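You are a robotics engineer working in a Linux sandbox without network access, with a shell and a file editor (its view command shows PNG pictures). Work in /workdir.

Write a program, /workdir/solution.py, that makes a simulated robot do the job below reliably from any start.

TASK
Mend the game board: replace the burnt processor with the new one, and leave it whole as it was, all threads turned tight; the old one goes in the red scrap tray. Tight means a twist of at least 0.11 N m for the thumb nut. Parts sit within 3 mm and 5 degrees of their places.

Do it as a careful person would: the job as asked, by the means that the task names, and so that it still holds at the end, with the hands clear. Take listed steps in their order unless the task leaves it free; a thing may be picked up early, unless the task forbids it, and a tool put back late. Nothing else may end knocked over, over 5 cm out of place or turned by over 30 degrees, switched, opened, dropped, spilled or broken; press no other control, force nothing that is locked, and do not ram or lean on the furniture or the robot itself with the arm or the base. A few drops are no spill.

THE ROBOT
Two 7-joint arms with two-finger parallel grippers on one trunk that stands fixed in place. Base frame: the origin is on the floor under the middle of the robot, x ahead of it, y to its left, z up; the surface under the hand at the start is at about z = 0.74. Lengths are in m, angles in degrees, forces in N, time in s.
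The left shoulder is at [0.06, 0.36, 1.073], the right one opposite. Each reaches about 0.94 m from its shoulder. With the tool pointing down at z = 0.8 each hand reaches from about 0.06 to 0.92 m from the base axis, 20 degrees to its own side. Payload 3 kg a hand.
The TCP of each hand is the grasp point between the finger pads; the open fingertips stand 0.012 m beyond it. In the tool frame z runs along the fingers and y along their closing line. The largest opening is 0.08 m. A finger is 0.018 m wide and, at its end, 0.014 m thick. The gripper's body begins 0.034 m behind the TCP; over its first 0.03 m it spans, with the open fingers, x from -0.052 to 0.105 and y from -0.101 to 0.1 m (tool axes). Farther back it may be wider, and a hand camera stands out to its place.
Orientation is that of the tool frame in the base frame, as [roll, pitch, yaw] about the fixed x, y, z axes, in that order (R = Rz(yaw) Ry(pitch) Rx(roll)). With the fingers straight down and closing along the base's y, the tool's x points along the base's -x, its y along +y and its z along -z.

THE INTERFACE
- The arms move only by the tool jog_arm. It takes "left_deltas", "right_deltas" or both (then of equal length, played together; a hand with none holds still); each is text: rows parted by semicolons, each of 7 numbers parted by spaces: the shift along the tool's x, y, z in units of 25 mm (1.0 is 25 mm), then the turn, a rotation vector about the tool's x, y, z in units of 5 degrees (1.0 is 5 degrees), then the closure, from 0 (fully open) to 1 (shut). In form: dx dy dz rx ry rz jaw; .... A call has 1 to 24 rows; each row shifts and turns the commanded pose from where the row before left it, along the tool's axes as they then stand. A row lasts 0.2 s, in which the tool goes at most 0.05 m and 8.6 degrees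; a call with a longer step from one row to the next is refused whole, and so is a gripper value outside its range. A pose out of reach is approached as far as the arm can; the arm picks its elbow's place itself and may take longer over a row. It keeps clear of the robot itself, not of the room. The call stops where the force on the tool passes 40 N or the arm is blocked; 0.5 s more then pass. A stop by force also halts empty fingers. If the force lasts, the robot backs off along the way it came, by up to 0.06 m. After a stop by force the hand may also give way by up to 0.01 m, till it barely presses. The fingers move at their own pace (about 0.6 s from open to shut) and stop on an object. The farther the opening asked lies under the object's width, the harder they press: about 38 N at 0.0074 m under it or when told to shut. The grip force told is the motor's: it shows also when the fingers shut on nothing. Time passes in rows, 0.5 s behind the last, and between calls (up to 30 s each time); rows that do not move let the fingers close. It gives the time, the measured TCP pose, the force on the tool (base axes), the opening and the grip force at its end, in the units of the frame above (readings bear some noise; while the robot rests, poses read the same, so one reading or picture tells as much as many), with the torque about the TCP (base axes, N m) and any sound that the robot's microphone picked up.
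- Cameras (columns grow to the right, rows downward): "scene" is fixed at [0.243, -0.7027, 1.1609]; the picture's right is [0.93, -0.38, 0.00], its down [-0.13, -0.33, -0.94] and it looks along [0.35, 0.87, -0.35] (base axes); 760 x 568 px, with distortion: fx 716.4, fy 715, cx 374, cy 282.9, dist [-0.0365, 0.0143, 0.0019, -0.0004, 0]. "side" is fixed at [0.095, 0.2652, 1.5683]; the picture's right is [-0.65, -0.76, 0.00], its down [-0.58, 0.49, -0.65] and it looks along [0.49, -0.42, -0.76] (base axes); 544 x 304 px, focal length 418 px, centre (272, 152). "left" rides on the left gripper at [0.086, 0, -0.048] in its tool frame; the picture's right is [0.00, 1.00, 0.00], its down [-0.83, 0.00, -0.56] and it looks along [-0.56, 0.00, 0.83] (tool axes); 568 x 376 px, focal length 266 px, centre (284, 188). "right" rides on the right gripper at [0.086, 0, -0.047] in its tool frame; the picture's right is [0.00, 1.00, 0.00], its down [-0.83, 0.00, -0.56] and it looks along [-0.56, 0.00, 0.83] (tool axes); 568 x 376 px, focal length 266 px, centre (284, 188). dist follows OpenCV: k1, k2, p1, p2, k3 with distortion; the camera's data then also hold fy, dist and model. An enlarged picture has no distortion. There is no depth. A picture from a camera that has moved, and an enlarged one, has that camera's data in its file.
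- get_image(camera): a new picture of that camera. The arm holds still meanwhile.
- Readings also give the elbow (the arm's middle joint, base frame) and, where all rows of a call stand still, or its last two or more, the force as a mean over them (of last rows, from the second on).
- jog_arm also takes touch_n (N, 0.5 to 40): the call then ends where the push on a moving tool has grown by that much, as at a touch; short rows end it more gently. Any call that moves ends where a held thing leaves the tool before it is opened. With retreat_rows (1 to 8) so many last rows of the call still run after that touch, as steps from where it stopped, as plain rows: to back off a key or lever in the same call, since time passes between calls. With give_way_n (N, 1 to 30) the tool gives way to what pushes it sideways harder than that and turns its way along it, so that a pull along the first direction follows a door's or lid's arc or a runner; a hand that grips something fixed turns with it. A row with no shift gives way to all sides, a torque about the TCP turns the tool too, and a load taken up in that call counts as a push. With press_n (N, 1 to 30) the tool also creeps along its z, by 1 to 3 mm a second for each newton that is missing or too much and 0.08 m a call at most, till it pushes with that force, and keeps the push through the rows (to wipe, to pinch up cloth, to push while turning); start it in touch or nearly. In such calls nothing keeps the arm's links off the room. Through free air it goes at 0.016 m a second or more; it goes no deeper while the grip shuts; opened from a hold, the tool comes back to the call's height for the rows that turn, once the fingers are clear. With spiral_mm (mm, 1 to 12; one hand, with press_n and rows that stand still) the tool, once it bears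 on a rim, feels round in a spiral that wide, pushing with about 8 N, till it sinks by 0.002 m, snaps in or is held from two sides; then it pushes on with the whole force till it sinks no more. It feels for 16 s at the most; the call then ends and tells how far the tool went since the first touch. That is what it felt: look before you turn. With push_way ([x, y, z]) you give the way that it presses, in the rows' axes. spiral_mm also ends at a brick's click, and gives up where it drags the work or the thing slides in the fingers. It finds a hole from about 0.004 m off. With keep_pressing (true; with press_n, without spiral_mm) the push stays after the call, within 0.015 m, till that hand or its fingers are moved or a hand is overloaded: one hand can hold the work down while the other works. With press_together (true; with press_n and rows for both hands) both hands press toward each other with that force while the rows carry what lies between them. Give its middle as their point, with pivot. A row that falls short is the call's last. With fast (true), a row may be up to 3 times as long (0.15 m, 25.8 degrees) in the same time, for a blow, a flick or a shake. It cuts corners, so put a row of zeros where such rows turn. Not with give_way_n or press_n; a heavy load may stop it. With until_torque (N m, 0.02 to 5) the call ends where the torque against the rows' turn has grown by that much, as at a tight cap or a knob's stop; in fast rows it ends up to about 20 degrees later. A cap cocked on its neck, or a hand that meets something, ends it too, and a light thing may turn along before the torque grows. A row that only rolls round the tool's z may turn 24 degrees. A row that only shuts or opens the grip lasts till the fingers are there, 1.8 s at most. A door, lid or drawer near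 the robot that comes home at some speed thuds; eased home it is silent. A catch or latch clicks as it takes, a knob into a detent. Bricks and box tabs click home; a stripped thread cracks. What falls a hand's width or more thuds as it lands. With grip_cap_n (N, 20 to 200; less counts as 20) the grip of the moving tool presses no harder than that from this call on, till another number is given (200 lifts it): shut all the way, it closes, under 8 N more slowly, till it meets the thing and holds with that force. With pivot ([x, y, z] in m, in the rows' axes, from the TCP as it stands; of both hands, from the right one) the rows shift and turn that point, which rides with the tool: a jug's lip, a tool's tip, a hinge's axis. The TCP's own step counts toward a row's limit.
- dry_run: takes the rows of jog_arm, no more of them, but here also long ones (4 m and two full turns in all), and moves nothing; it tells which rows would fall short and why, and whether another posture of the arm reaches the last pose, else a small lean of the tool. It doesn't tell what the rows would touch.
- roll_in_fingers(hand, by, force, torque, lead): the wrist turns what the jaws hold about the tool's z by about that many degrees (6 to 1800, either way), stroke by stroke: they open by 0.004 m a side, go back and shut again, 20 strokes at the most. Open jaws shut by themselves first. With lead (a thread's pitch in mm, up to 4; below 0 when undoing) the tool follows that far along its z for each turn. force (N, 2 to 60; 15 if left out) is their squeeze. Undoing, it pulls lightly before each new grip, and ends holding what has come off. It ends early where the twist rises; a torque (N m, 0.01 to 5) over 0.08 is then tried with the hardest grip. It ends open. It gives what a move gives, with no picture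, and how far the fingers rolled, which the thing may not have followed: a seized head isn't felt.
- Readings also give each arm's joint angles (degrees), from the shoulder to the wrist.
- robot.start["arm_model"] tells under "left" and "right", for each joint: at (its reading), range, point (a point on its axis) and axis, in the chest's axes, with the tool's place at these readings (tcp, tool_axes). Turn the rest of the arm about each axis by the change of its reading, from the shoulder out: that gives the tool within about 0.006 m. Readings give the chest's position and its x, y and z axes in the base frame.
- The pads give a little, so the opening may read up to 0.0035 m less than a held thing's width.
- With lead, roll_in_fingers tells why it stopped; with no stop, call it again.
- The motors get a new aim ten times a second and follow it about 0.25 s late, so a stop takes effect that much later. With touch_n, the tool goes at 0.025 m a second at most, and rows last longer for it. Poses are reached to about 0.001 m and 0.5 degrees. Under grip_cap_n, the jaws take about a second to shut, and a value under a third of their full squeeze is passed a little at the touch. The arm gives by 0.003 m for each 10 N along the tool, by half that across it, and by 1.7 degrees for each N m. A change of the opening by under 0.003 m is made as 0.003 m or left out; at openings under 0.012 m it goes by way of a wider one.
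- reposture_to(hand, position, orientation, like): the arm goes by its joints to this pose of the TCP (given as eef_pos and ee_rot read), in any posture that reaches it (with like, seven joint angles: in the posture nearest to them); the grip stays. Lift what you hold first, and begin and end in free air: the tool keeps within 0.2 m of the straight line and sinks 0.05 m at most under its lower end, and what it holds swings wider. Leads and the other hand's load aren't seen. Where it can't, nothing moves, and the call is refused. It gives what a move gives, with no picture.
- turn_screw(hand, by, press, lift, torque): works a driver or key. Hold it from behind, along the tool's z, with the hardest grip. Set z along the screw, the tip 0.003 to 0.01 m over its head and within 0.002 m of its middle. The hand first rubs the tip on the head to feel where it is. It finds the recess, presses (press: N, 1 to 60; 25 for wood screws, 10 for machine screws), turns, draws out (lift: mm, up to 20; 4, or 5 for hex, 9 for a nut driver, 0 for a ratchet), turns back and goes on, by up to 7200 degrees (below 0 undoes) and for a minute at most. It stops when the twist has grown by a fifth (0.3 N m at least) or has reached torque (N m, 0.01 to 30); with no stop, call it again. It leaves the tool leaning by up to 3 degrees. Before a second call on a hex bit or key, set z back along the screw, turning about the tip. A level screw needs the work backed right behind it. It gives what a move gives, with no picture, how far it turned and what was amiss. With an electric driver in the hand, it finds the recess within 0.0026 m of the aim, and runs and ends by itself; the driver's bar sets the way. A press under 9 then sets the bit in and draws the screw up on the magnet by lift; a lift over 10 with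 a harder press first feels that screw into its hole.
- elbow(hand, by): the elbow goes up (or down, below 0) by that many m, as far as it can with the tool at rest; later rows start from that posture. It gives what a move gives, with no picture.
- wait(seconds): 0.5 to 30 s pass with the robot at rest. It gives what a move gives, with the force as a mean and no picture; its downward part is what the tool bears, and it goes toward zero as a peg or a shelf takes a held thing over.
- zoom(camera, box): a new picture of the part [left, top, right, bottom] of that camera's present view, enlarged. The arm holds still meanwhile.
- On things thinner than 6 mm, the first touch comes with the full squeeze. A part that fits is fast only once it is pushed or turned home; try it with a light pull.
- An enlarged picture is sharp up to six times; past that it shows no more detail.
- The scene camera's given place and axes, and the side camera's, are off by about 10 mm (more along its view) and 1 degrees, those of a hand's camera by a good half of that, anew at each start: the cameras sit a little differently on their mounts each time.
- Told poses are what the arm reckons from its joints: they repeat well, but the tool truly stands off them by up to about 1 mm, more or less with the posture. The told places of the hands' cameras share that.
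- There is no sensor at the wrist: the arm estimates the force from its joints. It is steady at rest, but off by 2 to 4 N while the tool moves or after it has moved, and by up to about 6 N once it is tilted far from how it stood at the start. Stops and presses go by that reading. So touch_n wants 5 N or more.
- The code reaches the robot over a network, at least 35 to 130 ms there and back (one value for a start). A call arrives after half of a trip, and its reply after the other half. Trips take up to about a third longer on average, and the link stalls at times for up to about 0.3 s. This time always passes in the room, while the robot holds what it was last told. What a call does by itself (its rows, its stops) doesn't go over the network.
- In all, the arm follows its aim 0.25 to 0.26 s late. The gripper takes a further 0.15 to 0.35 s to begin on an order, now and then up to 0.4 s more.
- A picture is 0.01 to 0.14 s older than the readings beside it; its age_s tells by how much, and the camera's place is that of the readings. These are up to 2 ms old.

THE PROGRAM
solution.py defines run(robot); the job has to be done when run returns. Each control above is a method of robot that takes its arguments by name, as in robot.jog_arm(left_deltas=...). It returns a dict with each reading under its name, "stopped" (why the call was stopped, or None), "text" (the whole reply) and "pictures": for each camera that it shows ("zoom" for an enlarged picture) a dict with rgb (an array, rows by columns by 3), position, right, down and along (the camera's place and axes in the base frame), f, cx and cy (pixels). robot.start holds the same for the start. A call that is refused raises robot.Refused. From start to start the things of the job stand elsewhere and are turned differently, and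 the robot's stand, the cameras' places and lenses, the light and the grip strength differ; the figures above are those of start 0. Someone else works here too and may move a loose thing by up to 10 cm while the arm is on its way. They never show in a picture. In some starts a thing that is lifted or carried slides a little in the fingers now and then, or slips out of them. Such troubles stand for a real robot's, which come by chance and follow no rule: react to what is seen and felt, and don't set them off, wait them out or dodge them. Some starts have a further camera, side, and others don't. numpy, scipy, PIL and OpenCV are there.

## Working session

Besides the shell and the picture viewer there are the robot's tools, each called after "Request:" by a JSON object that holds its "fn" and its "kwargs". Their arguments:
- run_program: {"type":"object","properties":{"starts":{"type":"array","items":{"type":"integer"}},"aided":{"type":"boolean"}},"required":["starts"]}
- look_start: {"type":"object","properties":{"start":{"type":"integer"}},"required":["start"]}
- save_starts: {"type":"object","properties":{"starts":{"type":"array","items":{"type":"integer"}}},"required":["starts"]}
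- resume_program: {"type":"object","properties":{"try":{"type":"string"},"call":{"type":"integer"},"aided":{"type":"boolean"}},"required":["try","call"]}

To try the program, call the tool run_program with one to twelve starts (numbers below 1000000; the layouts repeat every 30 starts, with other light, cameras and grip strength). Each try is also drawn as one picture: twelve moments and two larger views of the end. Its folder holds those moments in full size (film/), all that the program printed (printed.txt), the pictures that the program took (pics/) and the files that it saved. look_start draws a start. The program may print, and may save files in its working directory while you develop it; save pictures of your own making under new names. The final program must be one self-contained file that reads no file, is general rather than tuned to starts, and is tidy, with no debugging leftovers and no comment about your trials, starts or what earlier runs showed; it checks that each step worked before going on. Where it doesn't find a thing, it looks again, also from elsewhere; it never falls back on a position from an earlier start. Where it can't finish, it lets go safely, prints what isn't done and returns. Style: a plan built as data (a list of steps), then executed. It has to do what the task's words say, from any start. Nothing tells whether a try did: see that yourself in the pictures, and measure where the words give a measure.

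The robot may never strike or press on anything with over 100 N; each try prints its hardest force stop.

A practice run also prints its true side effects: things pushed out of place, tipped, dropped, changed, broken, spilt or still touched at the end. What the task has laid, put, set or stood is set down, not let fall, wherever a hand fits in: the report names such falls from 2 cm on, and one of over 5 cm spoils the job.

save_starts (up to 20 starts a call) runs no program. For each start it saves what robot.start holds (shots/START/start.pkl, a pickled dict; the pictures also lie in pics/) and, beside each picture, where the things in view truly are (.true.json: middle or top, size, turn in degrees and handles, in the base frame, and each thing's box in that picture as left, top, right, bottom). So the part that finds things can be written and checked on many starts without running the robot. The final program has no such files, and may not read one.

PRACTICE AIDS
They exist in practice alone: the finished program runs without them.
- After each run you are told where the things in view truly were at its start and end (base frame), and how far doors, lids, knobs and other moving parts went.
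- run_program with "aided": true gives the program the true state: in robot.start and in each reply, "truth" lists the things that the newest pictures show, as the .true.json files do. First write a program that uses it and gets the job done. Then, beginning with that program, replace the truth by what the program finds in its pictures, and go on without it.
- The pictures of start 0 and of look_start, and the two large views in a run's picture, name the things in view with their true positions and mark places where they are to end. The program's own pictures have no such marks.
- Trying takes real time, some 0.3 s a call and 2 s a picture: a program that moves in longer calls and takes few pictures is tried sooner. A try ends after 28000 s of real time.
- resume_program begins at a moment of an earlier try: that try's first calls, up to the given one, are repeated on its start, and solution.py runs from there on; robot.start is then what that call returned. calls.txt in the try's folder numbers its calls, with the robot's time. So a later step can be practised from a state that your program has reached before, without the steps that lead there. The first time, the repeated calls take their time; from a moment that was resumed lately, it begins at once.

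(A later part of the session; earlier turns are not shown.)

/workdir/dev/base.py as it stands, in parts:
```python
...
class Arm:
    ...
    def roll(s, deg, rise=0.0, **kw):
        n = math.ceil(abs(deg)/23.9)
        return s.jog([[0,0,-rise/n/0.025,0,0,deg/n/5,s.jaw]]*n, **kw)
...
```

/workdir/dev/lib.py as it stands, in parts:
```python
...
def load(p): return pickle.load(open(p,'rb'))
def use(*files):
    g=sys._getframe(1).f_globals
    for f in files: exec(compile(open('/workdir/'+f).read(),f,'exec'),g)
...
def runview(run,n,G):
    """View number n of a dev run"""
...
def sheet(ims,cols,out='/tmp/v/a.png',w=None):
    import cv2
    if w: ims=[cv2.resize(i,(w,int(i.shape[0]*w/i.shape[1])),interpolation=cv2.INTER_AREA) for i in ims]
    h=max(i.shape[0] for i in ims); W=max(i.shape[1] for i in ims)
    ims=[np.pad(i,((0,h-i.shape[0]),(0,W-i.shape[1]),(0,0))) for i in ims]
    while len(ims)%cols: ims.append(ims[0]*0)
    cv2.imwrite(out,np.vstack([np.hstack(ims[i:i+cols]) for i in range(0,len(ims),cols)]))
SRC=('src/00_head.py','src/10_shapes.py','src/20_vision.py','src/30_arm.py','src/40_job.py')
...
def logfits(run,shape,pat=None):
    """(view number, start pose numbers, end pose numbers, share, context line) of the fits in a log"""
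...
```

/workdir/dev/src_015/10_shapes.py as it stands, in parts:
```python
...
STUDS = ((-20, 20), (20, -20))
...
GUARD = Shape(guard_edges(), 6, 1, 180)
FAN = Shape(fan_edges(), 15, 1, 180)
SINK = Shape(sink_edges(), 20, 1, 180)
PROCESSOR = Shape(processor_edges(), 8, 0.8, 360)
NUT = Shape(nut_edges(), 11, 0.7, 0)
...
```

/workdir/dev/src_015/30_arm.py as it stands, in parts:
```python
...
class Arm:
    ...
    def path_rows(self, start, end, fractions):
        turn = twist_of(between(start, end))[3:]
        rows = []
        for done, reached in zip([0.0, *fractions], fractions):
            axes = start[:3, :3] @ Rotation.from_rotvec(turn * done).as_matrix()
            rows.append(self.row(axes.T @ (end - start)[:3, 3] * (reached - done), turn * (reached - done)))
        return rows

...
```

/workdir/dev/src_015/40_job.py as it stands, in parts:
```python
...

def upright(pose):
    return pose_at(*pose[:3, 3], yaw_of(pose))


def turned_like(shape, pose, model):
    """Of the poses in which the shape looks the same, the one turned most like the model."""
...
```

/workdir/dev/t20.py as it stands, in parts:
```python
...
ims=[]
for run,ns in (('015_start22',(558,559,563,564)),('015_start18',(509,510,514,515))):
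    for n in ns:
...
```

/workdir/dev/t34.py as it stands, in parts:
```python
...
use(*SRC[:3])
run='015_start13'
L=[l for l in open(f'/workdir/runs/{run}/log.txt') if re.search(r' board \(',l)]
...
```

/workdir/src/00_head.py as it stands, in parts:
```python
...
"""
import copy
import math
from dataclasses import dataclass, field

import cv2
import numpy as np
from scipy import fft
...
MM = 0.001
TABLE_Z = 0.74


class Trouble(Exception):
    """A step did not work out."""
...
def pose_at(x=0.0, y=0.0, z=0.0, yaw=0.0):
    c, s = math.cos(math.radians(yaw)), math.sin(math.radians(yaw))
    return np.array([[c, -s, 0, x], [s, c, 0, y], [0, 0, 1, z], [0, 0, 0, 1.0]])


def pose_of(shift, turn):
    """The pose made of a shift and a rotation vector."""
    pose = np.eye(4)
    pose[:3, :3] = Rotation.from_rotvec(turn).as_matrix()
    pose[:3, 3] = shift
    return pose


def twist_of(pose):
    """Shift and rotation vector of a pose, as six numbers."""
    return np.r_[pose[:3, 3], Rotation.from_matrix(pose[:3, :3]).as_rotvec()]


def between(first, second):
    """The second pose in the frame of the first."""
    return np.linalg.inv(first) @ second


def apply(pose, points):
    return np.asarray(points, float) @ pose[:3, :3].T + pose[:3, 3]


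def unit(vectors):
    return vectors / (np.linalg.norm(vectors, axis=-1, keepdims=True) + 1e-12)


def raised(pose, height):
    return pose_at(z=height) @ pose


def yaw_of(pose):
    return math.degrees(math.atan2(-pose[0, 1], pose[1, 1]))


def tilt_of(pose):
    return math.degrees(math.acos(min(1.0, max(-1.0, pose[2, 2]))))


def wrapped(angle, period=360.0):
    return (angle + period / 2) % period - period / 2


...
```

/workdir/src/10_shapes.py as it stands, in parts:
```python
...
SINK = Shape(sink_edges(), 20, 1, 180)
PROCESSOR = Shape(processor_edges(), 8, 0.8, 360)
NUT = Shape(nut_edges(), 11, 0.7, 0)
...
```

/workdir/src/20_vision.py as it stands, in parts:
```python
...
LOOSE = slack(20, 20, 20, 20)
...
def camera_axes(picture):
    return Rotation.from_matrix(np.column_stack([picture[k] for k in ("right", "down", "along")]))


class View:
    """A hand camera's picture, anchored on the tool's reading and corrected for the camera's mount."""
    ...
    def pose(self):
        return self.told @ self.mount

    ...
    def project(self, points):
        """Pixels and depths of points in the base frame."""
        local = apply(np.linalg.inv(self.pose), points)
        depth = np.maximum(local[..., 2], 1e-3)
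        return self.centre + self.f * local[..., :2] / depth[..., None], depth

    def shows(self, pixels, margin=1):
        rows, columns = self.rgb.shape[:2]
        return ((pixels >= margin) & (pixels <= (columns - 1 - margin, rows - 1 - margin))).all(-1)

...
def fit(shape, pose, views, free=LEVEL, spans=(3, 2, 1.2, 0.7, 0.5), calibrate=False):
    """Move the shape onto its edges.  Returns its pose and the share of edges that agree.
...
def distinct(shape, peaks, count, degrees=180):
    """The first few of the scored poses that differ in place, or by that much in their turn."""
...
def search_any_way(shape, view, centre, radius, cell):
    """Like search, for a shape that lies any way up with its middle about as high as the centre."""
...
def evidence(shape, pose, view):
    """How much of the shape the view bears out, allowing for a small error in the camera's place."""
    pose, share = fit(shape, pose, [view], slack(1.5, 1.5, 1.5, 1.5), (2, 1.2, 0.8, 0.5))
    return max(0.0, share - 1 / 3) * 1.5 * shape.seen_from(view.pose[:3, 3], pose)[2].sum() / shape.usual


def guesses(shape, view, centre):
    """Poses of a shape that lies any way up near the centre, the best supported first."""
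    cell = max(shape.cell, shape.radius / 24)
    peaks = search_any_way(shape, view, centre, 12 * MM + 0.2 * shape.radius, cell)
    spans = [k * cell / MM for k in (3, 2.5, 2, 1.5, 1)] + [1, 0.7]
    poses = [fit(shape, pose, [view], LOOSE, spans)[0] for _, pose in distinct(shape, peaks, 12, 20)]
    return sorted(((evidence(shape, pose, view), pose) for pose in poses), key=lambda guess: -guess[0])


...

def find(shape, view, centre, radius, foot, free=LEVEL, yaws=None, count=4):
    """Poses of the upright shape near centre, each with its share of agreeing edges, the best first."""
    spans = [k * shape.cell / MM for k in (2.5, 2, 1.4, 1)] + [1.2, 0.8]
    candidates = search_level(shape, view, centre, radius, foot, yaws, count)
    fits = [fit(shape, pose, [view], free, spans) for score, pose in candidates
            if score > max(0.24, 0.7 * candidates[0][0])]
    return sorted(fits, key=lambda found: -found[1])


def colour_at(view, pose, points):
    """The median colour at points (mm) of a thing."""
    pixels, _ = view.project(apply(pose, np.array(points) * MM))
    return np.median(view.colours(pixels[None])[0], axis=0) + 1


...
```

View /tmp/v/a.png

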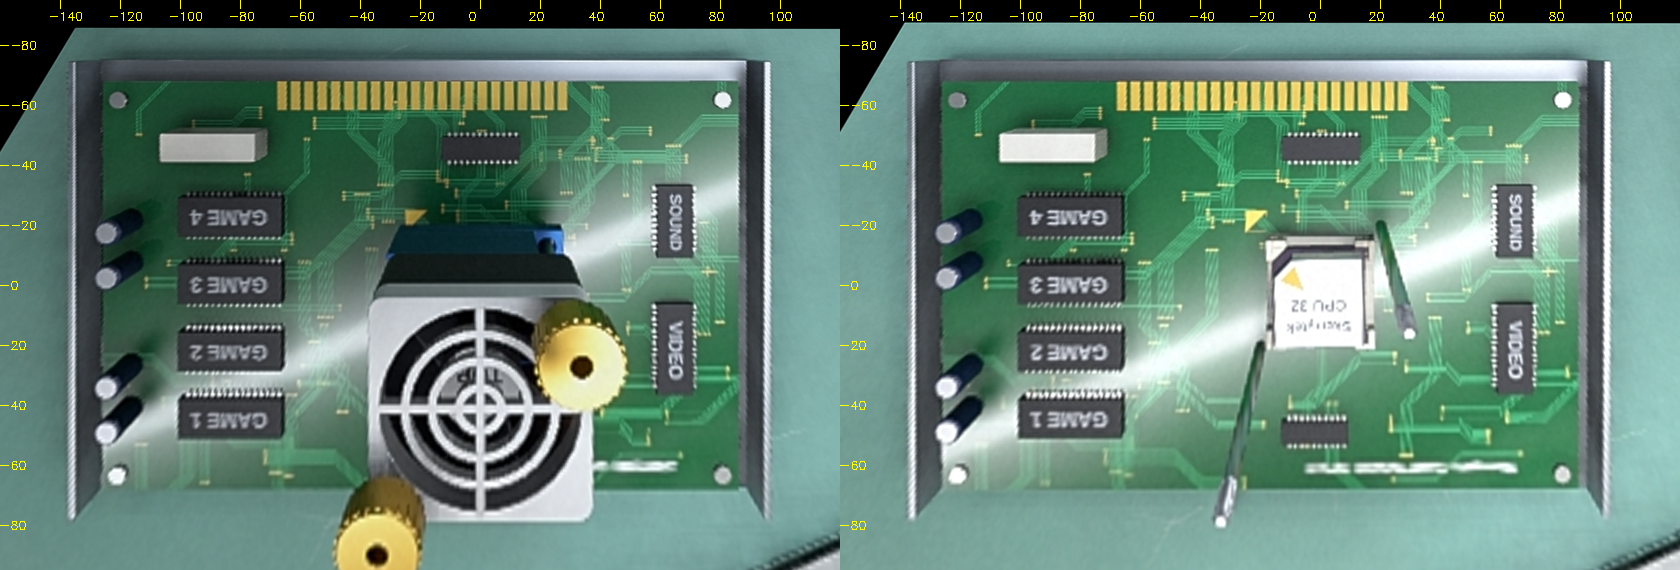

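```bash
cd /workdir/dev && cat > t35.py <<'E'
from lib import *
use(*SRC[:3])
ims=[]
for run in ('015_start13','015_start22'):
  for n,a,b,s,ctx in logfits(run,'PROCESSOR','new processor spares')[:2]:
    v=runview(run,n-1,globals()); B=pose_at(b[0]*MM,b[1]*MM,.752,b[3])
    K=3; xs=np.arange(-70*K,70*K)/K
    X,Y=np.meshgrid(xs,xs,indexing='ij')
    px,_=v.project(apply(B,np.dstack([X,Y,X*0])*MM))
    im=cv2.remap(v.rgb[:,:,::-1].astype(np.uint8),px[...,0].astype(np.float32),px[...,1].astype(np.float32),cv2.INTER_CUBIC)
    for x in range(-60,61,20): cv2.putText(im,str(x),(2,(x+70)*K+4),0,.4,(0,255,255)); cv2.putText(im,str(x),((x+70)*K-10,12),0,.4,(0,255,255))
    ims.append(im)
sheet(ims,4)
E
python3 t35.py; grep -n -B12 -A25 "slipped" ../runs/015_start22/log.txt | grep -v "TRUTH \(game\|red\|teal\|large\|button\)" | cut -c1-170 | sed 's/   */  /g' | head -50
```

```text
603- 446.1  274  . jog_ r n1  -> [604.5, -291.0, 766.8] w39.6 g0 F[0.9, 0.1, 0.7] M0.01 j7 4 
604- 446.9  275  . jog_ r n1  -> [604.7, -290.8, 768.1] w39.6 g0 F[0.8, 0.0, 0.7] M-0.06 j7 4 
605- 446.9  275  settled [ 0.22 -0.05  0.41] yaw 0.05 tilt 0.22
606- 448.4  276  . jog_ r n1 {'grip_cap_n': 28} -> [604.5, -290.7, 768.0] w26.9 g26 F[0.8, 0.0, 0.6] M-0.04 j7 4 
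607- 448.4  276  lift right <new processor spares>
608- 450.0  277  . jog_ r n5  -> [604.4, -291.0, 842.7] w26.9 g26 F[1.1, -1.3, -0.8] M-0.04 j7 4 
609- 450.0  277  fetch => right
610- 450.0  277  mount right <new processor hand>
611- 450.0  277  insert right <new processor hand> 0.0045 0.0000
612- 450.0  277  line_up right <new processor hand>
613- 453.4  278  . jog_ r n14  -> [591.0, -71.8, 842.7] w26.9 g25 F[-0.2, -0.2, -0.2] M0.04 j7 40 
614- 454.3  279  . jog_ r n1  -> [591.3, -71.8, 834.0] w20.7 g0 F[0.2, 0.0, 0.0] M0.05 j7 40 
615: 454.3  279  !! line_up Dropped the new processor slipped out of the hand
616: 454.3  279  !! insert Dropped the new processor slipped out of the hand
617: 454.3  279  !! mount Dropped the new processor slipped out of the hand
618: 454.3  279 !! put_on Dropped the new processor slipped out of the hand
619- 454.3  279 recover 
620- 455.5  280  . jog_ r n1  -> [591.2, -71.8, 834.0] w32.5 g0 F[0.2, -0.1, -0.1] M0.06 j7 40 
621- 455.5  280  feel [0.8470 0.0050]
622- 456.7  281  . jog_ r n3 {'touch_n': 15} -> [591.1, -71.9, 846.3] w32.5 g0 F[-0.1, -0.7, -0.9] M-0.10 j7 40 
623- 456.7  281  feel => False
624- 456.7  281 put_on new processor
625- 456.7  281  fetch <new processor lost> (591.4 -72.0 740.1 y-10.8 t0.0)
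626- 456.7  281  free_spot right
627- 456.7  281  free_spot => (422.5 -221.5 740.0 y0.0 t0.0)
628- 456.7  281  pick right <new processor lost>
629- 456.7  281  locate right <new processor lost>
630- 458.0  282  . jog_ r n3  -> [591.0, -71.4, 847.1] w32.5 g0 F[-0.4, -0.9, 1.2] M0.00 j7 30 
631- 458.8  283  . jog_ r n1  -> [591.3, -71.4, 844.9] w32.5 g0 F[-0.3, -0.6, 2.0] M0.04 j7 30 
632- 459.6  284  . jog_ r n1  -> [591.3, -71.5, 845.1] w32.5 g0 F[-0.3, -0.5, 1.9] M0.03 j7 30 
633- 459.6  285  TRUTH new processor1 [591, -72, 761] yaw -11 tilt 0
634- 459.6  285  spot right view285 <new processor lost> 0.1300 0.7400
635- 459.6  285  find PROCESSOR view285 [ 0.591 -0.072] 0.1300 0.7400 => [[(635.1 -163.2 740.0 y170.8 t0.0) 0.5410] [(599.1 -74.4 740.0 y-13.4 t0.0) 0.4397] [(59
636- 459.6  285  examine right view285 <new processor lost> (635.1 -163.2 740.0 y170.8 t0.0) [0.02  0.02  0.001 0.005 0.005 0.349]
637- 459.6  286  fit PROCESSOR [view286] (635.1 -163.2 740.0 y170.8 t0.0) => (635.4 -163.7 739.7 y168.8 t0.1) 0.41
638- 459.6  286  examine right view285 <new processor lost> (599.1 -74.4 740.0 y-13.4 t0.0) [0.02  0.02  0.001 0.005 0.005 0.349]
639- 459.6  287  fit PROCESSOR [view287] (599.1 -74.4 740.0 y-13.4 t0.0) => (599.2 -74.2 740.0 y-13.7 t0.0) 0.34
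640- 459.6  287  spot right view285 <new processor lost> 0.1300 0.7540
641- 459.6  287  find PROCESSOR view285 [ 0.591 -0.072] 0.1300 0.7540 => [[(592.6 -72.4 754.0 y-9.7 t0.0) 0.5690]] cpu0.4
642- 459.6  287  examine right view285 <new processor lost> (592.6 -72.4 754.0 y-9.7 t0.0) [0.02  0.02  0.001 0.005 0.005 0.349]
643- 459.6  288  fit PROCESSOR [view288] (592.6 -72.4 754.0 y-9.7 t0.0) => (592.5 -72.7 754.9 y-11.9 t0.1) 0.81
```

View /tmp/v/a.png

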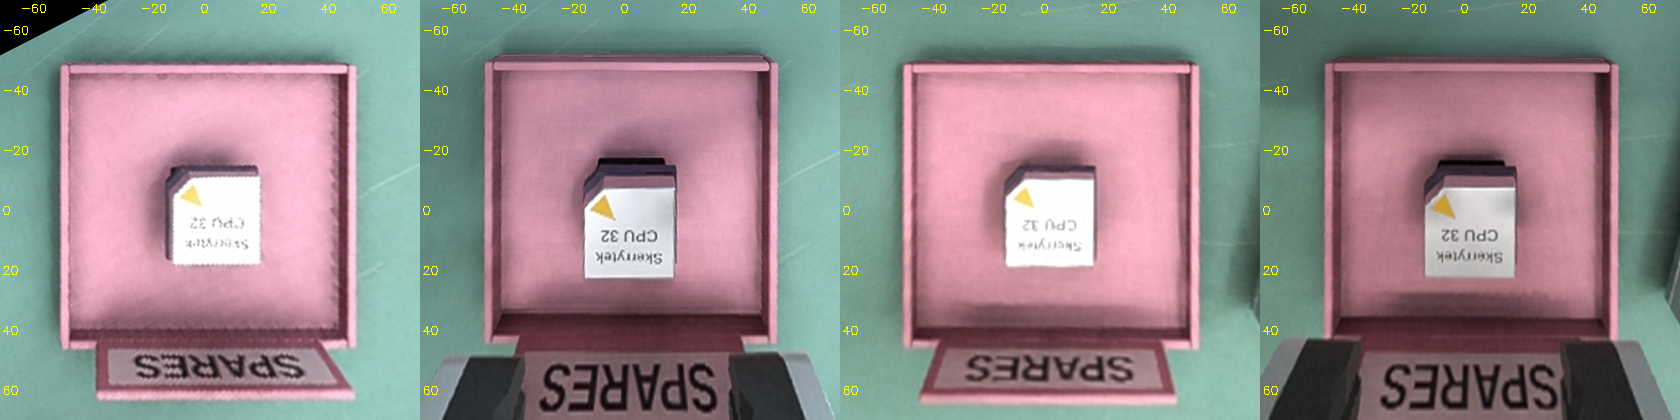

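```bash
cd /workdir && cat > dev/x4.py <<'E'

def run(robot):
    arm = Arm(robot, "left")
    def dry(target):
        mid = pose_at(*target[:2, 3], 0.86, yaw_of(target))
        rows = arm.path_rows(arm.aim, mid, [1.0]) + arm.path_rows(mid, target, [1.0])
        text = "; ".join(" ".join("%.5f" % v for v in r) for r in rows)
        return robot.dry_run(left_deltas=text)
    r = dry(pose_at(0.5, 0.1, 0.76)); print({k: v for k, v in r.items() if k in ("stopped", "text")}, list(r))
    r = dry(pose_at(0.95, -0.1, 0.76)); print(r["text"], r["stopped"])
    r = dry(pose_at(0.5, 0.1, 0.76, 100)); print(r["text"])
    for x, y in ((0.33, 0.0), (0.45, 0.0), (0.58, 0.0), (0.68, 0.0)):
        for lean in (48, -26):
            out = []
            for yaw in range(-180, 61, 30):
                t = dry(pose_at(x, y, 0.755, yaw) @ pose_of(0, (0, math.radians(lean), 0)))["text"]
                out.append("%d:%d" % (yaw, len(t)))
            print(x, lean, *out)
E
cat src/00_head.py src/10_shapes.py src/20_vision.py src/30_arm.py dev/x4.py > solution.py
```

```text
(no output)
```

Request:
{"fn": "run_program", "kwargs": {"starts": [0]}}

```text
start 0: the program ran to its end; ended at 6 s after 75 calls; force stops 0; side effects: none; picture: runs/017_start0/film.png
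truly, at the start (base frame, m): game board middle [0.487, -0.017, 0.776], turned -90.0 degrees; heat sink middle [0.487, 0.003, 0.775], turned -90.0 degrees; cooling fan middle [0.486, 0.003, 0.792], turned -90.0 degrees; fan guard middle [0.486, 0.003, 0.803], turned -90.0 degrees; new processor middle [0.6, -0.254, 0.756], turned -66.0 degrees; thumb nut middle [0.466, 0.023, 0.811], turned -90.0 degrees; thumb nut middle [0.507, -0.017, 0.811], turned -90.0 degrees; burnt processor middle [0.487, 0.003, 0.761], turned -90.0 degrees; game scrap top [0.587, 0.248, 0.744], turned -109.0 degrees; red scrap tray middle [0.587, 0.248, 0.755], turned -109.0 degrees; pink spares tray middle [0.6, -0.254, 0.755], turned -66.0 degrees; game board leaflet middle [0.824, -0.029, 0.873], turned -78.0 degrees; yellow cloth middle [0.639, 0.487, 0.756], its own corners [[0.615, 0.555, 0.741], [0.564, 0.472, 0.741], [0.694, 0.367, 0.741], [0.734, 0.545, 0.741]], 34% lying open; orange t-shirt middle [0.649, -0.53, 0.77], its own corners (two of the hem, then the upper outer ends) [[0.571, -0.509, 0.742], [0.638, -0.559, 0.745], [0.636, -0.615, 0.741], [0.593, -0.441, 0.741]], the middle of its top edge [0.746, -0.555, 0.749], 18% lying open
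truly, at the end (base frame, m): game board middle [0.487, -0.017, 0.776], turned -90.0 degrees; heat sink middle [0.487, 0.003, 0.775], turned -90.0 degrees; cooling fan middle [0.486, 0.003, 0.792], turned -90.0 degrees; fan guard middle [0.486, 0.003, 0.803], turned -90.0 degrees; new processor middle [0.6, -0.254, 0.756], turned -66.0 degrees; thumb nut middle [0.466, 0.023, 0.811], turned -90.0 degrees; thumb nut middle [0.507, -0.017, 0.811], turned -90.0 degrees; burnt processor middle [0.487, 0.003, 0.761], turned -90.0 degrees; game scrap top [0.587, 0.248, 0.744], turned -109.0 degrees; red scrap tray middle [0.587, 0.248, 0.755], turned -109.0 degrees; pink spares tray middle [0.6, -0.254, 0.755], turned -66.0 degrees; game board leaflet middle [0.824, -0.029, 0.873], turned -78.0 degrees; yellow cloth middle [0.639, 0.487, 0.756], its own corners [[0.615, 0.555, 0.741], [0.564, 0.472, 0.741], [0.694, 0.367, 0.741], [0.734, 0.545, 0.741]], 34% lying open; orange t-shirt middle [0.649, -0.53, 0.77], its own corners (two of the hem, then the upper outer ends) [[0.571, -0.509, 0.742], [0.638, -0.559, 0.745], [0.636, -0.615, 0.741], [0.593, -0.441, 0.741]], the middle of its top edge [0.746, -0.555, 0.749], 18% lying open
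{'stopped': None, 'text': 'every row is in reach'} ['stopped', 'text', 'every row is in reach', 'pictures']
left hand would fall short: row 1, 2 (row 1: the arm is stretched; short by 0.211 m and 0.0 degrees; no clear posture reaches the last pose from here) None
every row is in reach
0.33 48 -180:21 -150:21 -120:21 -90:21 -60:21 -30:21 0:21 30:21 60:21
0.33 -26 -180:21 -150:21 -120:21 -90:21 -60:21 -30:21 0:21 30:21 60:21
0.45 48 -180:21 -150:21 -120:21 -90:21 -60:21 -30:21 0:21 30:21 60:21
0.45 -26 -180:21 -150:21 -120:21 -90:21 -60:21 -30:21 0:21 30:21 60:21
0.58 48 -180:21 -150:21 -120:21 -90:160 -60:21 -30:228 0:21 30:21 60:21
0.58 -26 -180:21 -150:21 -120:21 -90:21 -60:21 -30:21 0:21 30:21 60:21
0.68 48 -180:21 -150:21 -120:21 -90:228 -60:148 -30:148 0:148 30:229 60:21
0.68 -26 -180:226 -150:21 -120:21 -90:21 -60:21 -30:21 0:21 30:21 60:21
```

```bash
cd /workdir && python3 - <<'E'
import re
p='src/00_head.py'; s=open(p).read()
s=s.replace('import copy\nimport math\nfrom dataclasses import dataclass, field\n','import copy\nimport heapq\nimport itertools\nimport math\nfrom dataclasses import dataclass, field\n')
s=s.replace('''def raised(pose, height):
    return pose_at(z=height) @ pose


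def yaw_of(pose):
    return math.degrees(math.atan2(-pose[0, 1], pose[1, 1]))
''','''def pitched(degrees):
    return pose_of(0, (0, math.radians(degrees), 0))


def raised(pose, height):
    return pose_at(z=height) @ pose


def at_height(pose, z):
    return raised(pose, z - pose[2, 3])


def yaw_of(pose):
    return math.degrees(math.atan2(pose[1, 0] - pose[0, 1], pose[0, 0] + pose[1, 1]))
''')
s=s.replace('''def wrapped(''','''def upright(pose):
    return pose_at(*pose[:3, 3], yaw_of(pose))


def wrapped(''')
s=s.replace('TABLE_Z = 0.74\n','TABLE_Z = 0.74\nUP = np.array([0.0, 0.0, 1.0])\n')
open(p,'w').write(s.rstrip('\n')+'\n\n')

p='src/20_vision.py'; s=open(p).read()
a=s.index('def guesses('); b=s.index('def find(')
s=s[:a]+'''def guesses(shape, view, centres, radius, count):
    """Support and poses of a shape that lies any way up near one of the centres, the best first."""
    cell = max(shape.cell, shape.radius / 17)
    peaks = [peak for centre in centres for peak in search_any_way(shape, view, centre, radius, cell)]
    peaks = distinct(shape, sorted(peaks, key=lambda peak: -peak[0]), count, 20)
    spans = [k * cell / MM for k in (3, 2.5, 2, 1.5, 1)] + [1, 0.7]
    poses = [fit(shape, pose, [view], LOOSE, spans)[0] for _, pose in peaks]
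    return sorted(((evidence(shape, pose, view), pose) for pose in poses), key=lambda guess: -guess[0])


def nudged(shape, pose):
    """Poses near this one, from which a fit may catch hold of other fins and edges."""
    top = pose_at(z=shape.height)
    steps = np.diag([4.85 * MM, 4 * MM, 6 * MM, 0.2, 0.2, 0])[:5]
    return [pose @ top @ pose_of(step[:3], step[3:]) @ np.linalg.inv(top) for step in (*steps, *-steps)]


def agreed(shape, poses, views):
    """Support and pose of the shape as all the views together show it, starting from these poses."""
    best = -1.0, None
    for _ in range(4):
        poses = [fit(shape, pose, views, LOOSE, (5, 4, 3, 2, 1.4, 1, 0.7))[0] for pose in poses]
        found = max(((np.mean([evidence(shape, pose, view) for view in views]), pose) for pose in poses),
                    key=lambda guess: guess[0])
        if found[0] < best[0] + 0.01:
            break
        best, poses = found, nudged(shape, found[1])
    return best


'''+s[b:]
open(p,'w').write(s)
E
cat > src/25_boxes.py <<'E'


# --------------------------------------------------------------------------
# Room for the hand.  A box is the matrix that maps the cube from -1 to 1 onto
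# it.  The hand's frame is kept upright: in the identity the fingers point
# down and close along y, with the camera on the -x side.
# --------------------------------------------------------------------------

def boxes(*rows):
    """Boxes from rows of length, breadth, bottom, top, x and y, in millimetres."""
    return np.array([pose_at(x * MM, y * MM, (low + high) / 2 * MM) @ np.diag([*np.array([dx, dy, high - low]) * MM / 2, 1])
                     for dx, dy, low, high, x, y in rows])


BENCH_BOX = pose_at(z=TABLE_Z) @ boxes((4000, 4000, -500, 0, 0, 0))
LEAFLET_BOX = pitched(35) @ boxes((100, 600, 0, 330, 50, 0))
BOARD_BOXES = boxes((150, 230, 0, 14, 0, -20), (150, 3, 0, 17, 0, 94), (150, 3, 0, 17, 0, -134),
                    (38, 38, 0, 20, 0, 0), (82, 36, 0, 17, 9, -82), (9, 30, 0, 23, -48, -86),
                    (23, 9, 0, 25, -15, -116), (23, 9, 0, 25, 32, -116), (66, 15, 0, 16, 1, 64),
                    *[(4, 4, 0, 73, *stud) for stud in STUDS])
TRAY_BOXES = boxes((96, 100, 0, 4, 0, 0), (3, 100, 0, 16, -47, 0), (3, 100, 0, 16, 47, 0), (96, 3, 0, 16, 0, -49),
                   (96, 3, 0, 16, 0, 49), (6, 76, 0, 30, 49, 0))
PAD_BOX = boxes((22, 22, 0, 12, 0, 0))
BODY_BOXES = boxes((40, 202, 34, 55, 0, 0), (62, 202, 55, 105, 0, 0), (23, 90, 43, 80, 41.5, 0),
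                   (37, 90, 42, 90, -93.5, 0), (50, 60, 55, 100, -55, 0), (90, 90, 105, 300, 0, 0))


def hand_boxes(shut, opening):
    """The hand, with all that its fingers sweep between two widths."""
    sweep = (opening - shut) / 2 / MM
    fingers = [(18, sweep + thick, low, high, 0, side * (shut / MM + sweep + thick) / 2)
               for thick, low, high in ((15, -12, -2), (20, -2, 10), (27, 10, 34)) for side in (-1, 1)]
    return np.concatenate([boxes(*fingers), BODY_BOXES])


def gaps(first, second):
    """About how far each of the first boxes is from each of the second; below 0 they overlap."""
    first, second = np.broadcast_arrays(first[:, None, :3], second[None, :, :3])
    edges = np.concatenate([first[..., :3], second[..., :3]], -1).swapaxes(-1, -2)
    crossed = np.cross(edges[..., [0, 0, 0, 1, 1, 1, 2, 2, 2], :], edges[..., [3, 4, 5] * 3, :])
    axes = unit(np.concatenate([edges, crossed], -2))
    gap = np.abs(axes @ (first - second)[..., 3:])[..., 0] - np.abs(axes @ edges.swapaxes(-1, -2)).sum(-1)
    return np.where(np.linalg.norm(axes, axis=-1) > 0.99, gap, -1).max(-1)


def crowding(moving, standing):
    """A cost that grows as the moving boxes come nearer than 3 mm to the standing ones."""
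    return 0.3 * (np.maximum(0, 3 - gaps(moving, standing).min(0) / MM) ** 2).sum()


def lowest(some_boxes):
    return (some_boxes[:, 2, 3] - np.abs(some_boxes[:, 2, :3]).sum(1)).min()
E
cat > src/30_arm.py <<'E'


# --------------------------------------------------------------------------
# One arm and its camera
# --------------------------------------------------------------------------

TO_TOOL = np.array([-1.0, 1.0, -1.0])
REACH = 0.765               # level distance from the shoulder within which the hand works well
WRIST = (-192.0, 88.0)      # usable range of the wrist's roll
STUD_TOP = TABLE_Z + 73 * MM
CLEAR_Z = STUD_TOP + 14 * MM    # fingers and loads pass over everything at this height
GRIP_N = 28
TOUCH_N = 6
ROLL_ROW = 23.9


def as_text(rows):
    return "; ".join(" ".join("%.5f" % value for value in row) for row in rows)


class Arm:
    def __init__(self, robot, side):
        self.robot, self.side = robot, side
        self.sign = 1 if side == "left" else -1
        self.shoulder = np.array([0.06, 0.36 * self.sign])
        self.read(robot.start)
        self.aim = self.pose
        self.jaw = min(1.0, max(0.0, 1 - self.width / 0.08))
        self.load = None
        picture = robot.start["pictures"][side]
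        self.offset = camera_axes(picture).inv().apply(picture["position"] - self.pose[:3, 3])
        self.mount = np.eye(4)
        self.calibrated = False

    def read(self, reply):
        turn = Rotation.from_euler("xyz", reply[self.side + "_ee_rot"], degrees=True)
        self.pose = pose_of(reply[self.side + "_eef_pos"], turn.as_rotvec()) @ np.diag([*TO_TOOL, 1])
        self.width = reply[self.side + "_width"]
        self.squeeze = reply[self.side + "_grasp_force"]
        self.joint7 = reply[self.side + "_joint angles"][6]

    # ---- where the hand can go

    def distance(self, pose):
        return np.linalg.norm(pose[:2, 3] - self.shoulder)

    def bearing(self, pose):
        x, y = pose[:2, 3] - self.shoulder
        return math.degrees(math.atan2(y, x))

    def wrist_for(self, pose):
        """About the wrist's roll that this hand pose takes."""
        middle = sum(WRIST) / 2
        return middle + wrapped(self.sign * (yaw_of(pose) - self.bearing(pose)) - middle)

    def can_face(self, pose):
        return WRIST[0] <= self.wrist_for(pose) <= WRIST[1]

    def with_wrist(self, pose, wrist):
        """The upright hand pose at that place that has the wrist at that roll."""
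        return pose_at(*pose[:3, 3], self.bearing(pose) + self.sign * wrist)

    def within_reach(self, pose):
        """The pose, drawn in toward the shoulder as far as it needs to be."""
        drawn = pose.copy()
        drawn[:2, 3] += (self.shoulder - pose[:2, 3]) * max(0.0, 1 - (REACH + 0.015) / self.distance(pose))
        return drawn

    def swing(self, target):
        """The roll to make first, where the short way round to the target would run the wrist into its stop."""
        present = self.joint7 + wrapped(self.wrist_for(self.aim) - self.joint7)
        swing = self.sign * (self.wrist_for(target) - present) + self.bearing(target) - self.bearing(self.aim)
        return swing if abs(swing) > 70 else 0.0

    def reaches(self, target):
        if not self.can_face(target):
            return False
        if tilt_of(target) < 5:
            return True
        swing, over = self.swing(target), self.over(target)
        corners = [self.aim @ pose_at(yaw=swing), upright(over), over, target]
        rows = self.roll_rows(swing, 90) + [row for leg in zip(corners, corners[1:]) for row in self.path_rows(*leg, [0.5, 1])]
        return "every row is in reach" in self.robot.dry_run(**{self.side + "_deltas": as_text(rows)})["text"]

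    def hang(self, pose):
        """How far the hand and its load reach below the TCP."""
        shapes = [hand_boxes(self.width, self.width)] + ([self.load.hold @ self.load.box] if self.load else [])
        return pose[2, 3] - lowest(pose @ np.concatenate(shapes))

    def over(self, pose):
        """The pose, raised as far as it takes to pass over everything."""
        return at_height(pose, max(pose[2, 3], CLEAR_Z + max(self.hang(pose), self.hang(upright(pose)))))

    # ---- moving

    def row(self, shift=(0, 0, 0), turn=(0, 0, 0), jaw=None):
        return [*(TO_TOOL * shift / 0.025), *(TO_TOOL * np.degrees(turn) / 5), self.jaw if jaw is None else jaw]

    def roll_rows(self, degrees, most=ROLL_ROW, jaw=None):
        count = math.ceil(abs(degrees) / most - 1e-6)
        return [self.row(turn=(0, 0, math.radians(degrees) / count), jaw=jaw) for _ in range(count)]

    def path_rows(self, start, end, fractions):
        turn = twist_of(between(start, end))[3:]
        rows = []
        for done, reached in zip([0.0, *fractions], fractions):
            axes = start[:3, :3] @ Rotation.from_rotvec(turn * done).as_matrix()
            rows.append(self.row(axes.T @ (end - start)[:3, 3] * (reached - done), turn * (reached - done)))
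        return rows

    def play(self, rows, **options):
        """Run the rows.  Returns why they stopped early, if they did."""
        for first in range(0, len(rows), 24):
            batch = rows[first:first + 24]
            reply = self.robot.jog_arm(**{self.side + "_deltas": as_text(batch)}, **options)
            self.read(reply)
            self.jaw = batch[-1][6]
            for row in batch:
                self.aim = self.aim @ pose_of(TO_TOOL * row[:3] * 0.025, np.radians(TO_TOOL * row[3:6] * 5))
            short = "out of reach" in reply["text"]
            if reply["stopped"] or short or "press_n" in options:
                self.aim = self.pose
            if self.load and ("left the tool" in (reply["stopped"] or "") or not self.holds(self.load)):
                raise Trouble("the %s slipped out of the hand" % self.unload("loose").name)
            if short:
                raise Trouble("a pose is out of the %s arm's reach" % self.side)
            if reply["stopped"]:
                return reply["stopped"]
        return None

    def move(self, target, swing=0.0):
        """Go through free air in a straight line, easing in and out."""
        if np.linalg.norm((self.aim - self.pose)[:3, 3]) > 3 * MM:
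            self.aim = self.pose
        start = self.aim @ pose_at(yaw=swing)
        change = twist_of(between(start, target))
        stride = 0.025 if self.load else 0.045
        count = math.ceil(1e-6 + math.pi / 2 * max(np.linalg.norm(change[:3]) / stride,
                                                   math.degrees(np.linalg.norm(change[3:])) / 8.4))
        fractions = (1 - np.cos(np.arange(1, count + 1) * math.pi / count)) / 2
        if self.play(self.roll_rows(swing) + self.path_rows(start, target, fractions)):
            raise Trouble("the %s arm was stopped on its way" % self.side)

    def rise(self, height=0.0):
        """Get the hand upright and above everything."""
        if tilt_of(self.aim) > 60:
            self.move(self.aim @ pose_at(z=0.05))
            self.move(upright(self.aim @ pose_at(z=0.15)))
        height = max(height, self.over(self.aim)[2, 3])
        if self.aim[2, 3] < height - 2 * MM:
            self.move(at_height(self.aim, height))
        if tilt_of(self.aim) > 5:
            self.move(upright(self.aim))

    def travel(self, target):
        """Go to the target by a way that passes over everything."""
        over = self.over(target)
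        self.rise(over[2, 3])
        level = upright(over) if tilt_of(target) > 5 else over
        self.move(level, self.swing(level))
        if level is not over:
            self.move(over)
        if over[2, 3] > target[2, 3] + 1e-6:
            self.move(target)

    def settle(self, target):
        """Go to the target and take out what the arm is then still off by."""
        self.move(target)
        for allowed in np.linspace(0.3, 0.65, 8) * MM:
            error = (target - self.pose)[:3, 3]
            if math.hypot(*error[:2]) < allowed and abs(error[2]) < 0.7 * MM:
                break
            self.play([self.row(0.5 * self.aim[:3, :3].T @ error)])

    def feel(self, *legs, way=UP, touch=TOUCH_N):
        """Go with or against the way through (height, step) legs.  Tells whether something was met."""
        rows, start = [], way @ self.pose[:3, 3]
        height = start
        for goal, step in legs:
            count = round(abs(goal - height) / step)
            if (goal - height) * (legs[-1][0] - start) > 0 and count:
                rows += [self.row(way @ self.aim[:3, :3] * (goal - height) / count)] * count
                height = goal
        return bool(rows and self.play(rows, touch_n=touch))

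    # ---- gripping

    def open(self, width):
        self.play([self.row(jaw=1 - width / 0.08)])

    def shut(self):
        self.play([self.row(jaw=1.0)], grip_cap_n=GRIP_N)

    def holds(self, part):
        return self.squeeze > 5 and -4 * MM < self.width - part.width < 3.5 * MM

    def take_load(self, part, hold):
        self.load, part.hold, part.place = part, hold, "hand"

    def unload(self, place):
        part, self.load = self.load, None
        part.pose, part.place = self.pose @ part.hold, place
        return part

    # ---- looking

    def look(self):
        self.play([self.row()])
        picture = self.robot.get_image(camera=self.side)["pictures"][self.side]
        return View(picture, self.pose[:3, 3], self.offset, self.mount)

    def zoom(self, view, points):
        """An enlarged picture of these points in the view just taken."""
        rows, columns = view.rgb.shape[:2]
        pixels, _ = view.project(points)
        low, high = pixels.min(0) - 8, pixels.max(0) + 8
        half = np.clip(max((high - low) / (columns, rows)), 1 / 6, 1) * np.array([columns, rows]) / 2
        middle = np.clip((low + high) / 2, half, (columns, rows) - half)
        box = [int(value) for value in (*(middle - half), *(middle + half))]
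        picture = self.robot.zoom(camera=self.side, box=box)["pictures"]["zoom"]
        return View(picture, self.pose[:3, 3], self.offset, self.mount)
E
cat > src/35_parts.py <<'E'


# --------------------------------------------------------------------------
# The parts, and the ways to hold them
# --------------------------------------------------------------------------

PITCH = 0.7 * MM
THREAD = 4 * MM             # a seated nut rises this far before it is free
LEAN = (-26.0, 48.0)        # how far the hand can pitch with its fingertips on the mat
FLOORS = {"mat": TABLE_Z, "scrap": TABLE_Z + 4 * MM, "spares": TABLE_Z + 12 * MM}


@dataclass(eq=False)
class Part:
    name: str
    shape: Shape
    seat: np.ndarray            # its place, in the board's frame
    width: float
    grip: float                 # height of the TCP over its foot when held
    opening: float
    place: str = "seat"         # seat, hand, one of FLOORS, or loose: anywhere and any way up
    pose: np.ndarray = None     # where it was last seen or let go
    hold: np.ndarray = None     # its pose in the hand
    failed: list = field(default_factory=list)      # grasps that did not get it

    @property
    def box(self):
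        return boxes((self.width / MM, self.width / MM, 0, self.shape.height / MM, 0, 0))

    def sits(self, pose, board):
        """Whether the part is in its seat when it has this pose."""
        error = between(board @ self.seat, pose)
        if self.shape is NUT:
            return math.hypot(*error[:2, 3]) < 2 * MM and abs(error[2, 3]) < THREAD - 0.8 * MM and tilt_of(error) < 8
        return (np.linalg.norm(error[:3, 3]) < 2.2 * MM and tilt_of(error) < 3
                and abs(wrapped(yaw_of(error), self.shape.period)) < 3)

    def held_plainly(self, hold):
        """Whether the part is held the way that it goes into its seat."""
        return (tilt_of(hold) < 3 and np.linalg.norm(hold[:3, 3] + self.grip * UP) < 2.5 * MM
                and (self.shape is NUT or abs(wrapped(yaw_of(hold), 180)) < 10))

    def way_down(self, hold):
        """The hand's pitch for setting the part down, and the tilt that the part then has.

        A square part that is nearly upside down is laid flat that way, to be turned over by the two hands.
        """
        pitch = math.degrees(math.atan2(hold[0, 2], hold[2, 2]))
        wanted = 180 if self.shape is not NUT and abs(pitch) > 135 else 0
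        lean = float(np.clip(wrapped(wanted - pitch), *LEAN))
        return lean, abs(wrapped(pitch + lean))

    def effort(self, hold):
        """A cost for what it takes to get the part from this hold to standing upright on the mat."""
        lean, tilt = self.way_down(hold)
        return abs(lean) / 60 + min(tilt, 130) / 20

    def grasps(self):
        """Every way to straddle the part: a cost for how poor the grip is, the hand's pose and the opening."""
        half_z = self.shape.height / 2
        half_x = 1.5 * MM if self.shape is NUT else self.width / 2
        middle, deepest = self.pose @ pose_at(z=half_z), self.grip - half_z
        if self.shape is NUT:
            yaws = math.degrees(math.atan2(middle[2, 1], middle[2, 0])) + np.arange(0, 360, 15)
        else:
            yaws = np.arange(0, 360, 90)
        for yaw, pitch in itertools.product(yaws, range(0, 360, 6)):
            if tilt_of(middle @ pose_at(yaw=yaw) @ pitched(pitch)) > LEAN[1] + 1:
                continue
            sine, cosine = math.sin(math.radians(pitch)), math.cos(math.radians(pitch))
            top = 1 / max(abs(sine) / half_x, abs(cosine) / half_z) + 12 * MM
            rises = {deepest, max(deepest, top - 7 * MM), max(deepest, top - 4.2 * MM)}
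            for rise, side, opening in itertools.product(rises, (0, -1, 1), (self.opening, self.width + 7 * MM)):
                along = side * max(0.0, half_x - 9 * MM) * math.copysign(1, cosine)
                hand = middle @ pose_at(yaw=yaw) @ pose_at(x=along) @ pitched(pitch) @ pose_at(side * 5.5 * MM, 0, rise)
                yield (rise - deepest) / (8 * MM) + 0.4 * abs(side) + 0.6 * (opening < self.opening), hand, opening


def make_parts():
    def part(name, shape, seat, width, grip, opening, place="seat"):
        return Part(name, shape, pose_at(*np.array(seat) * MM), width * MM, grip * MM, opening * MM, place)

    parts = [
        part("first nut", NUT, (*STUDS[0], 66), 17, 14, 28),
        part("second nut", NUT, (*STUDS[1], 66), 17, 14, 28),
        part("fan guard", GUARD, (0, 0, 60), 50, 13.8, 64),
        part("fan", FAN, (0, 0, 45), 50, 16, 64),
        part("heat sink", SINK, (0, 0, 25), 50, 19, 64),
        part("burnt processor", PROCESSOR, (0, 0, 17), 27.5, 15.8, 40),
        part("new processor", PROCESSOR, (0, 0, 17), 27.5, 15.8, 40, "spares"),
    ]
    return {part.name: part for part in parts}


def turned_like(shape, pose, model):
    """Of the poses in which the shape looks the same, the one turned most like the model."""
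    gap = yaw_of(between(pose, model))
    return pose @ pose_at(yaw=gap - wrapped(gap, shape.period) if shape.period else gap)


def right_colour(part, view, pose):
    """Tells the burnt processor from the new one, where its lid shows."""
    if part.shape is not PROCESSOR or tilt_of(pose) > 45:
        return True
    red, _, blue = colour_at(view, pose, [(x, y, 8) for x, y in ((-11, 6), (-11, 11), (11, 11), (11, -11))])
    return (red > 1.35 * blue) == (part.name == "burnt processor")


def tray_kind(view, pose):
    red, green, blue = colour_at(view, pose, [(x, y, 4) for x in (-27, 27) for y in (-27, 0, 27)])
    if green < 0.56 * red and 0.7 * green < blue < 0.57 * red:
        return "scrap"
    return "spares" if green < 0.88 * red and blue > green else None
E
```

```text
(no output)
```

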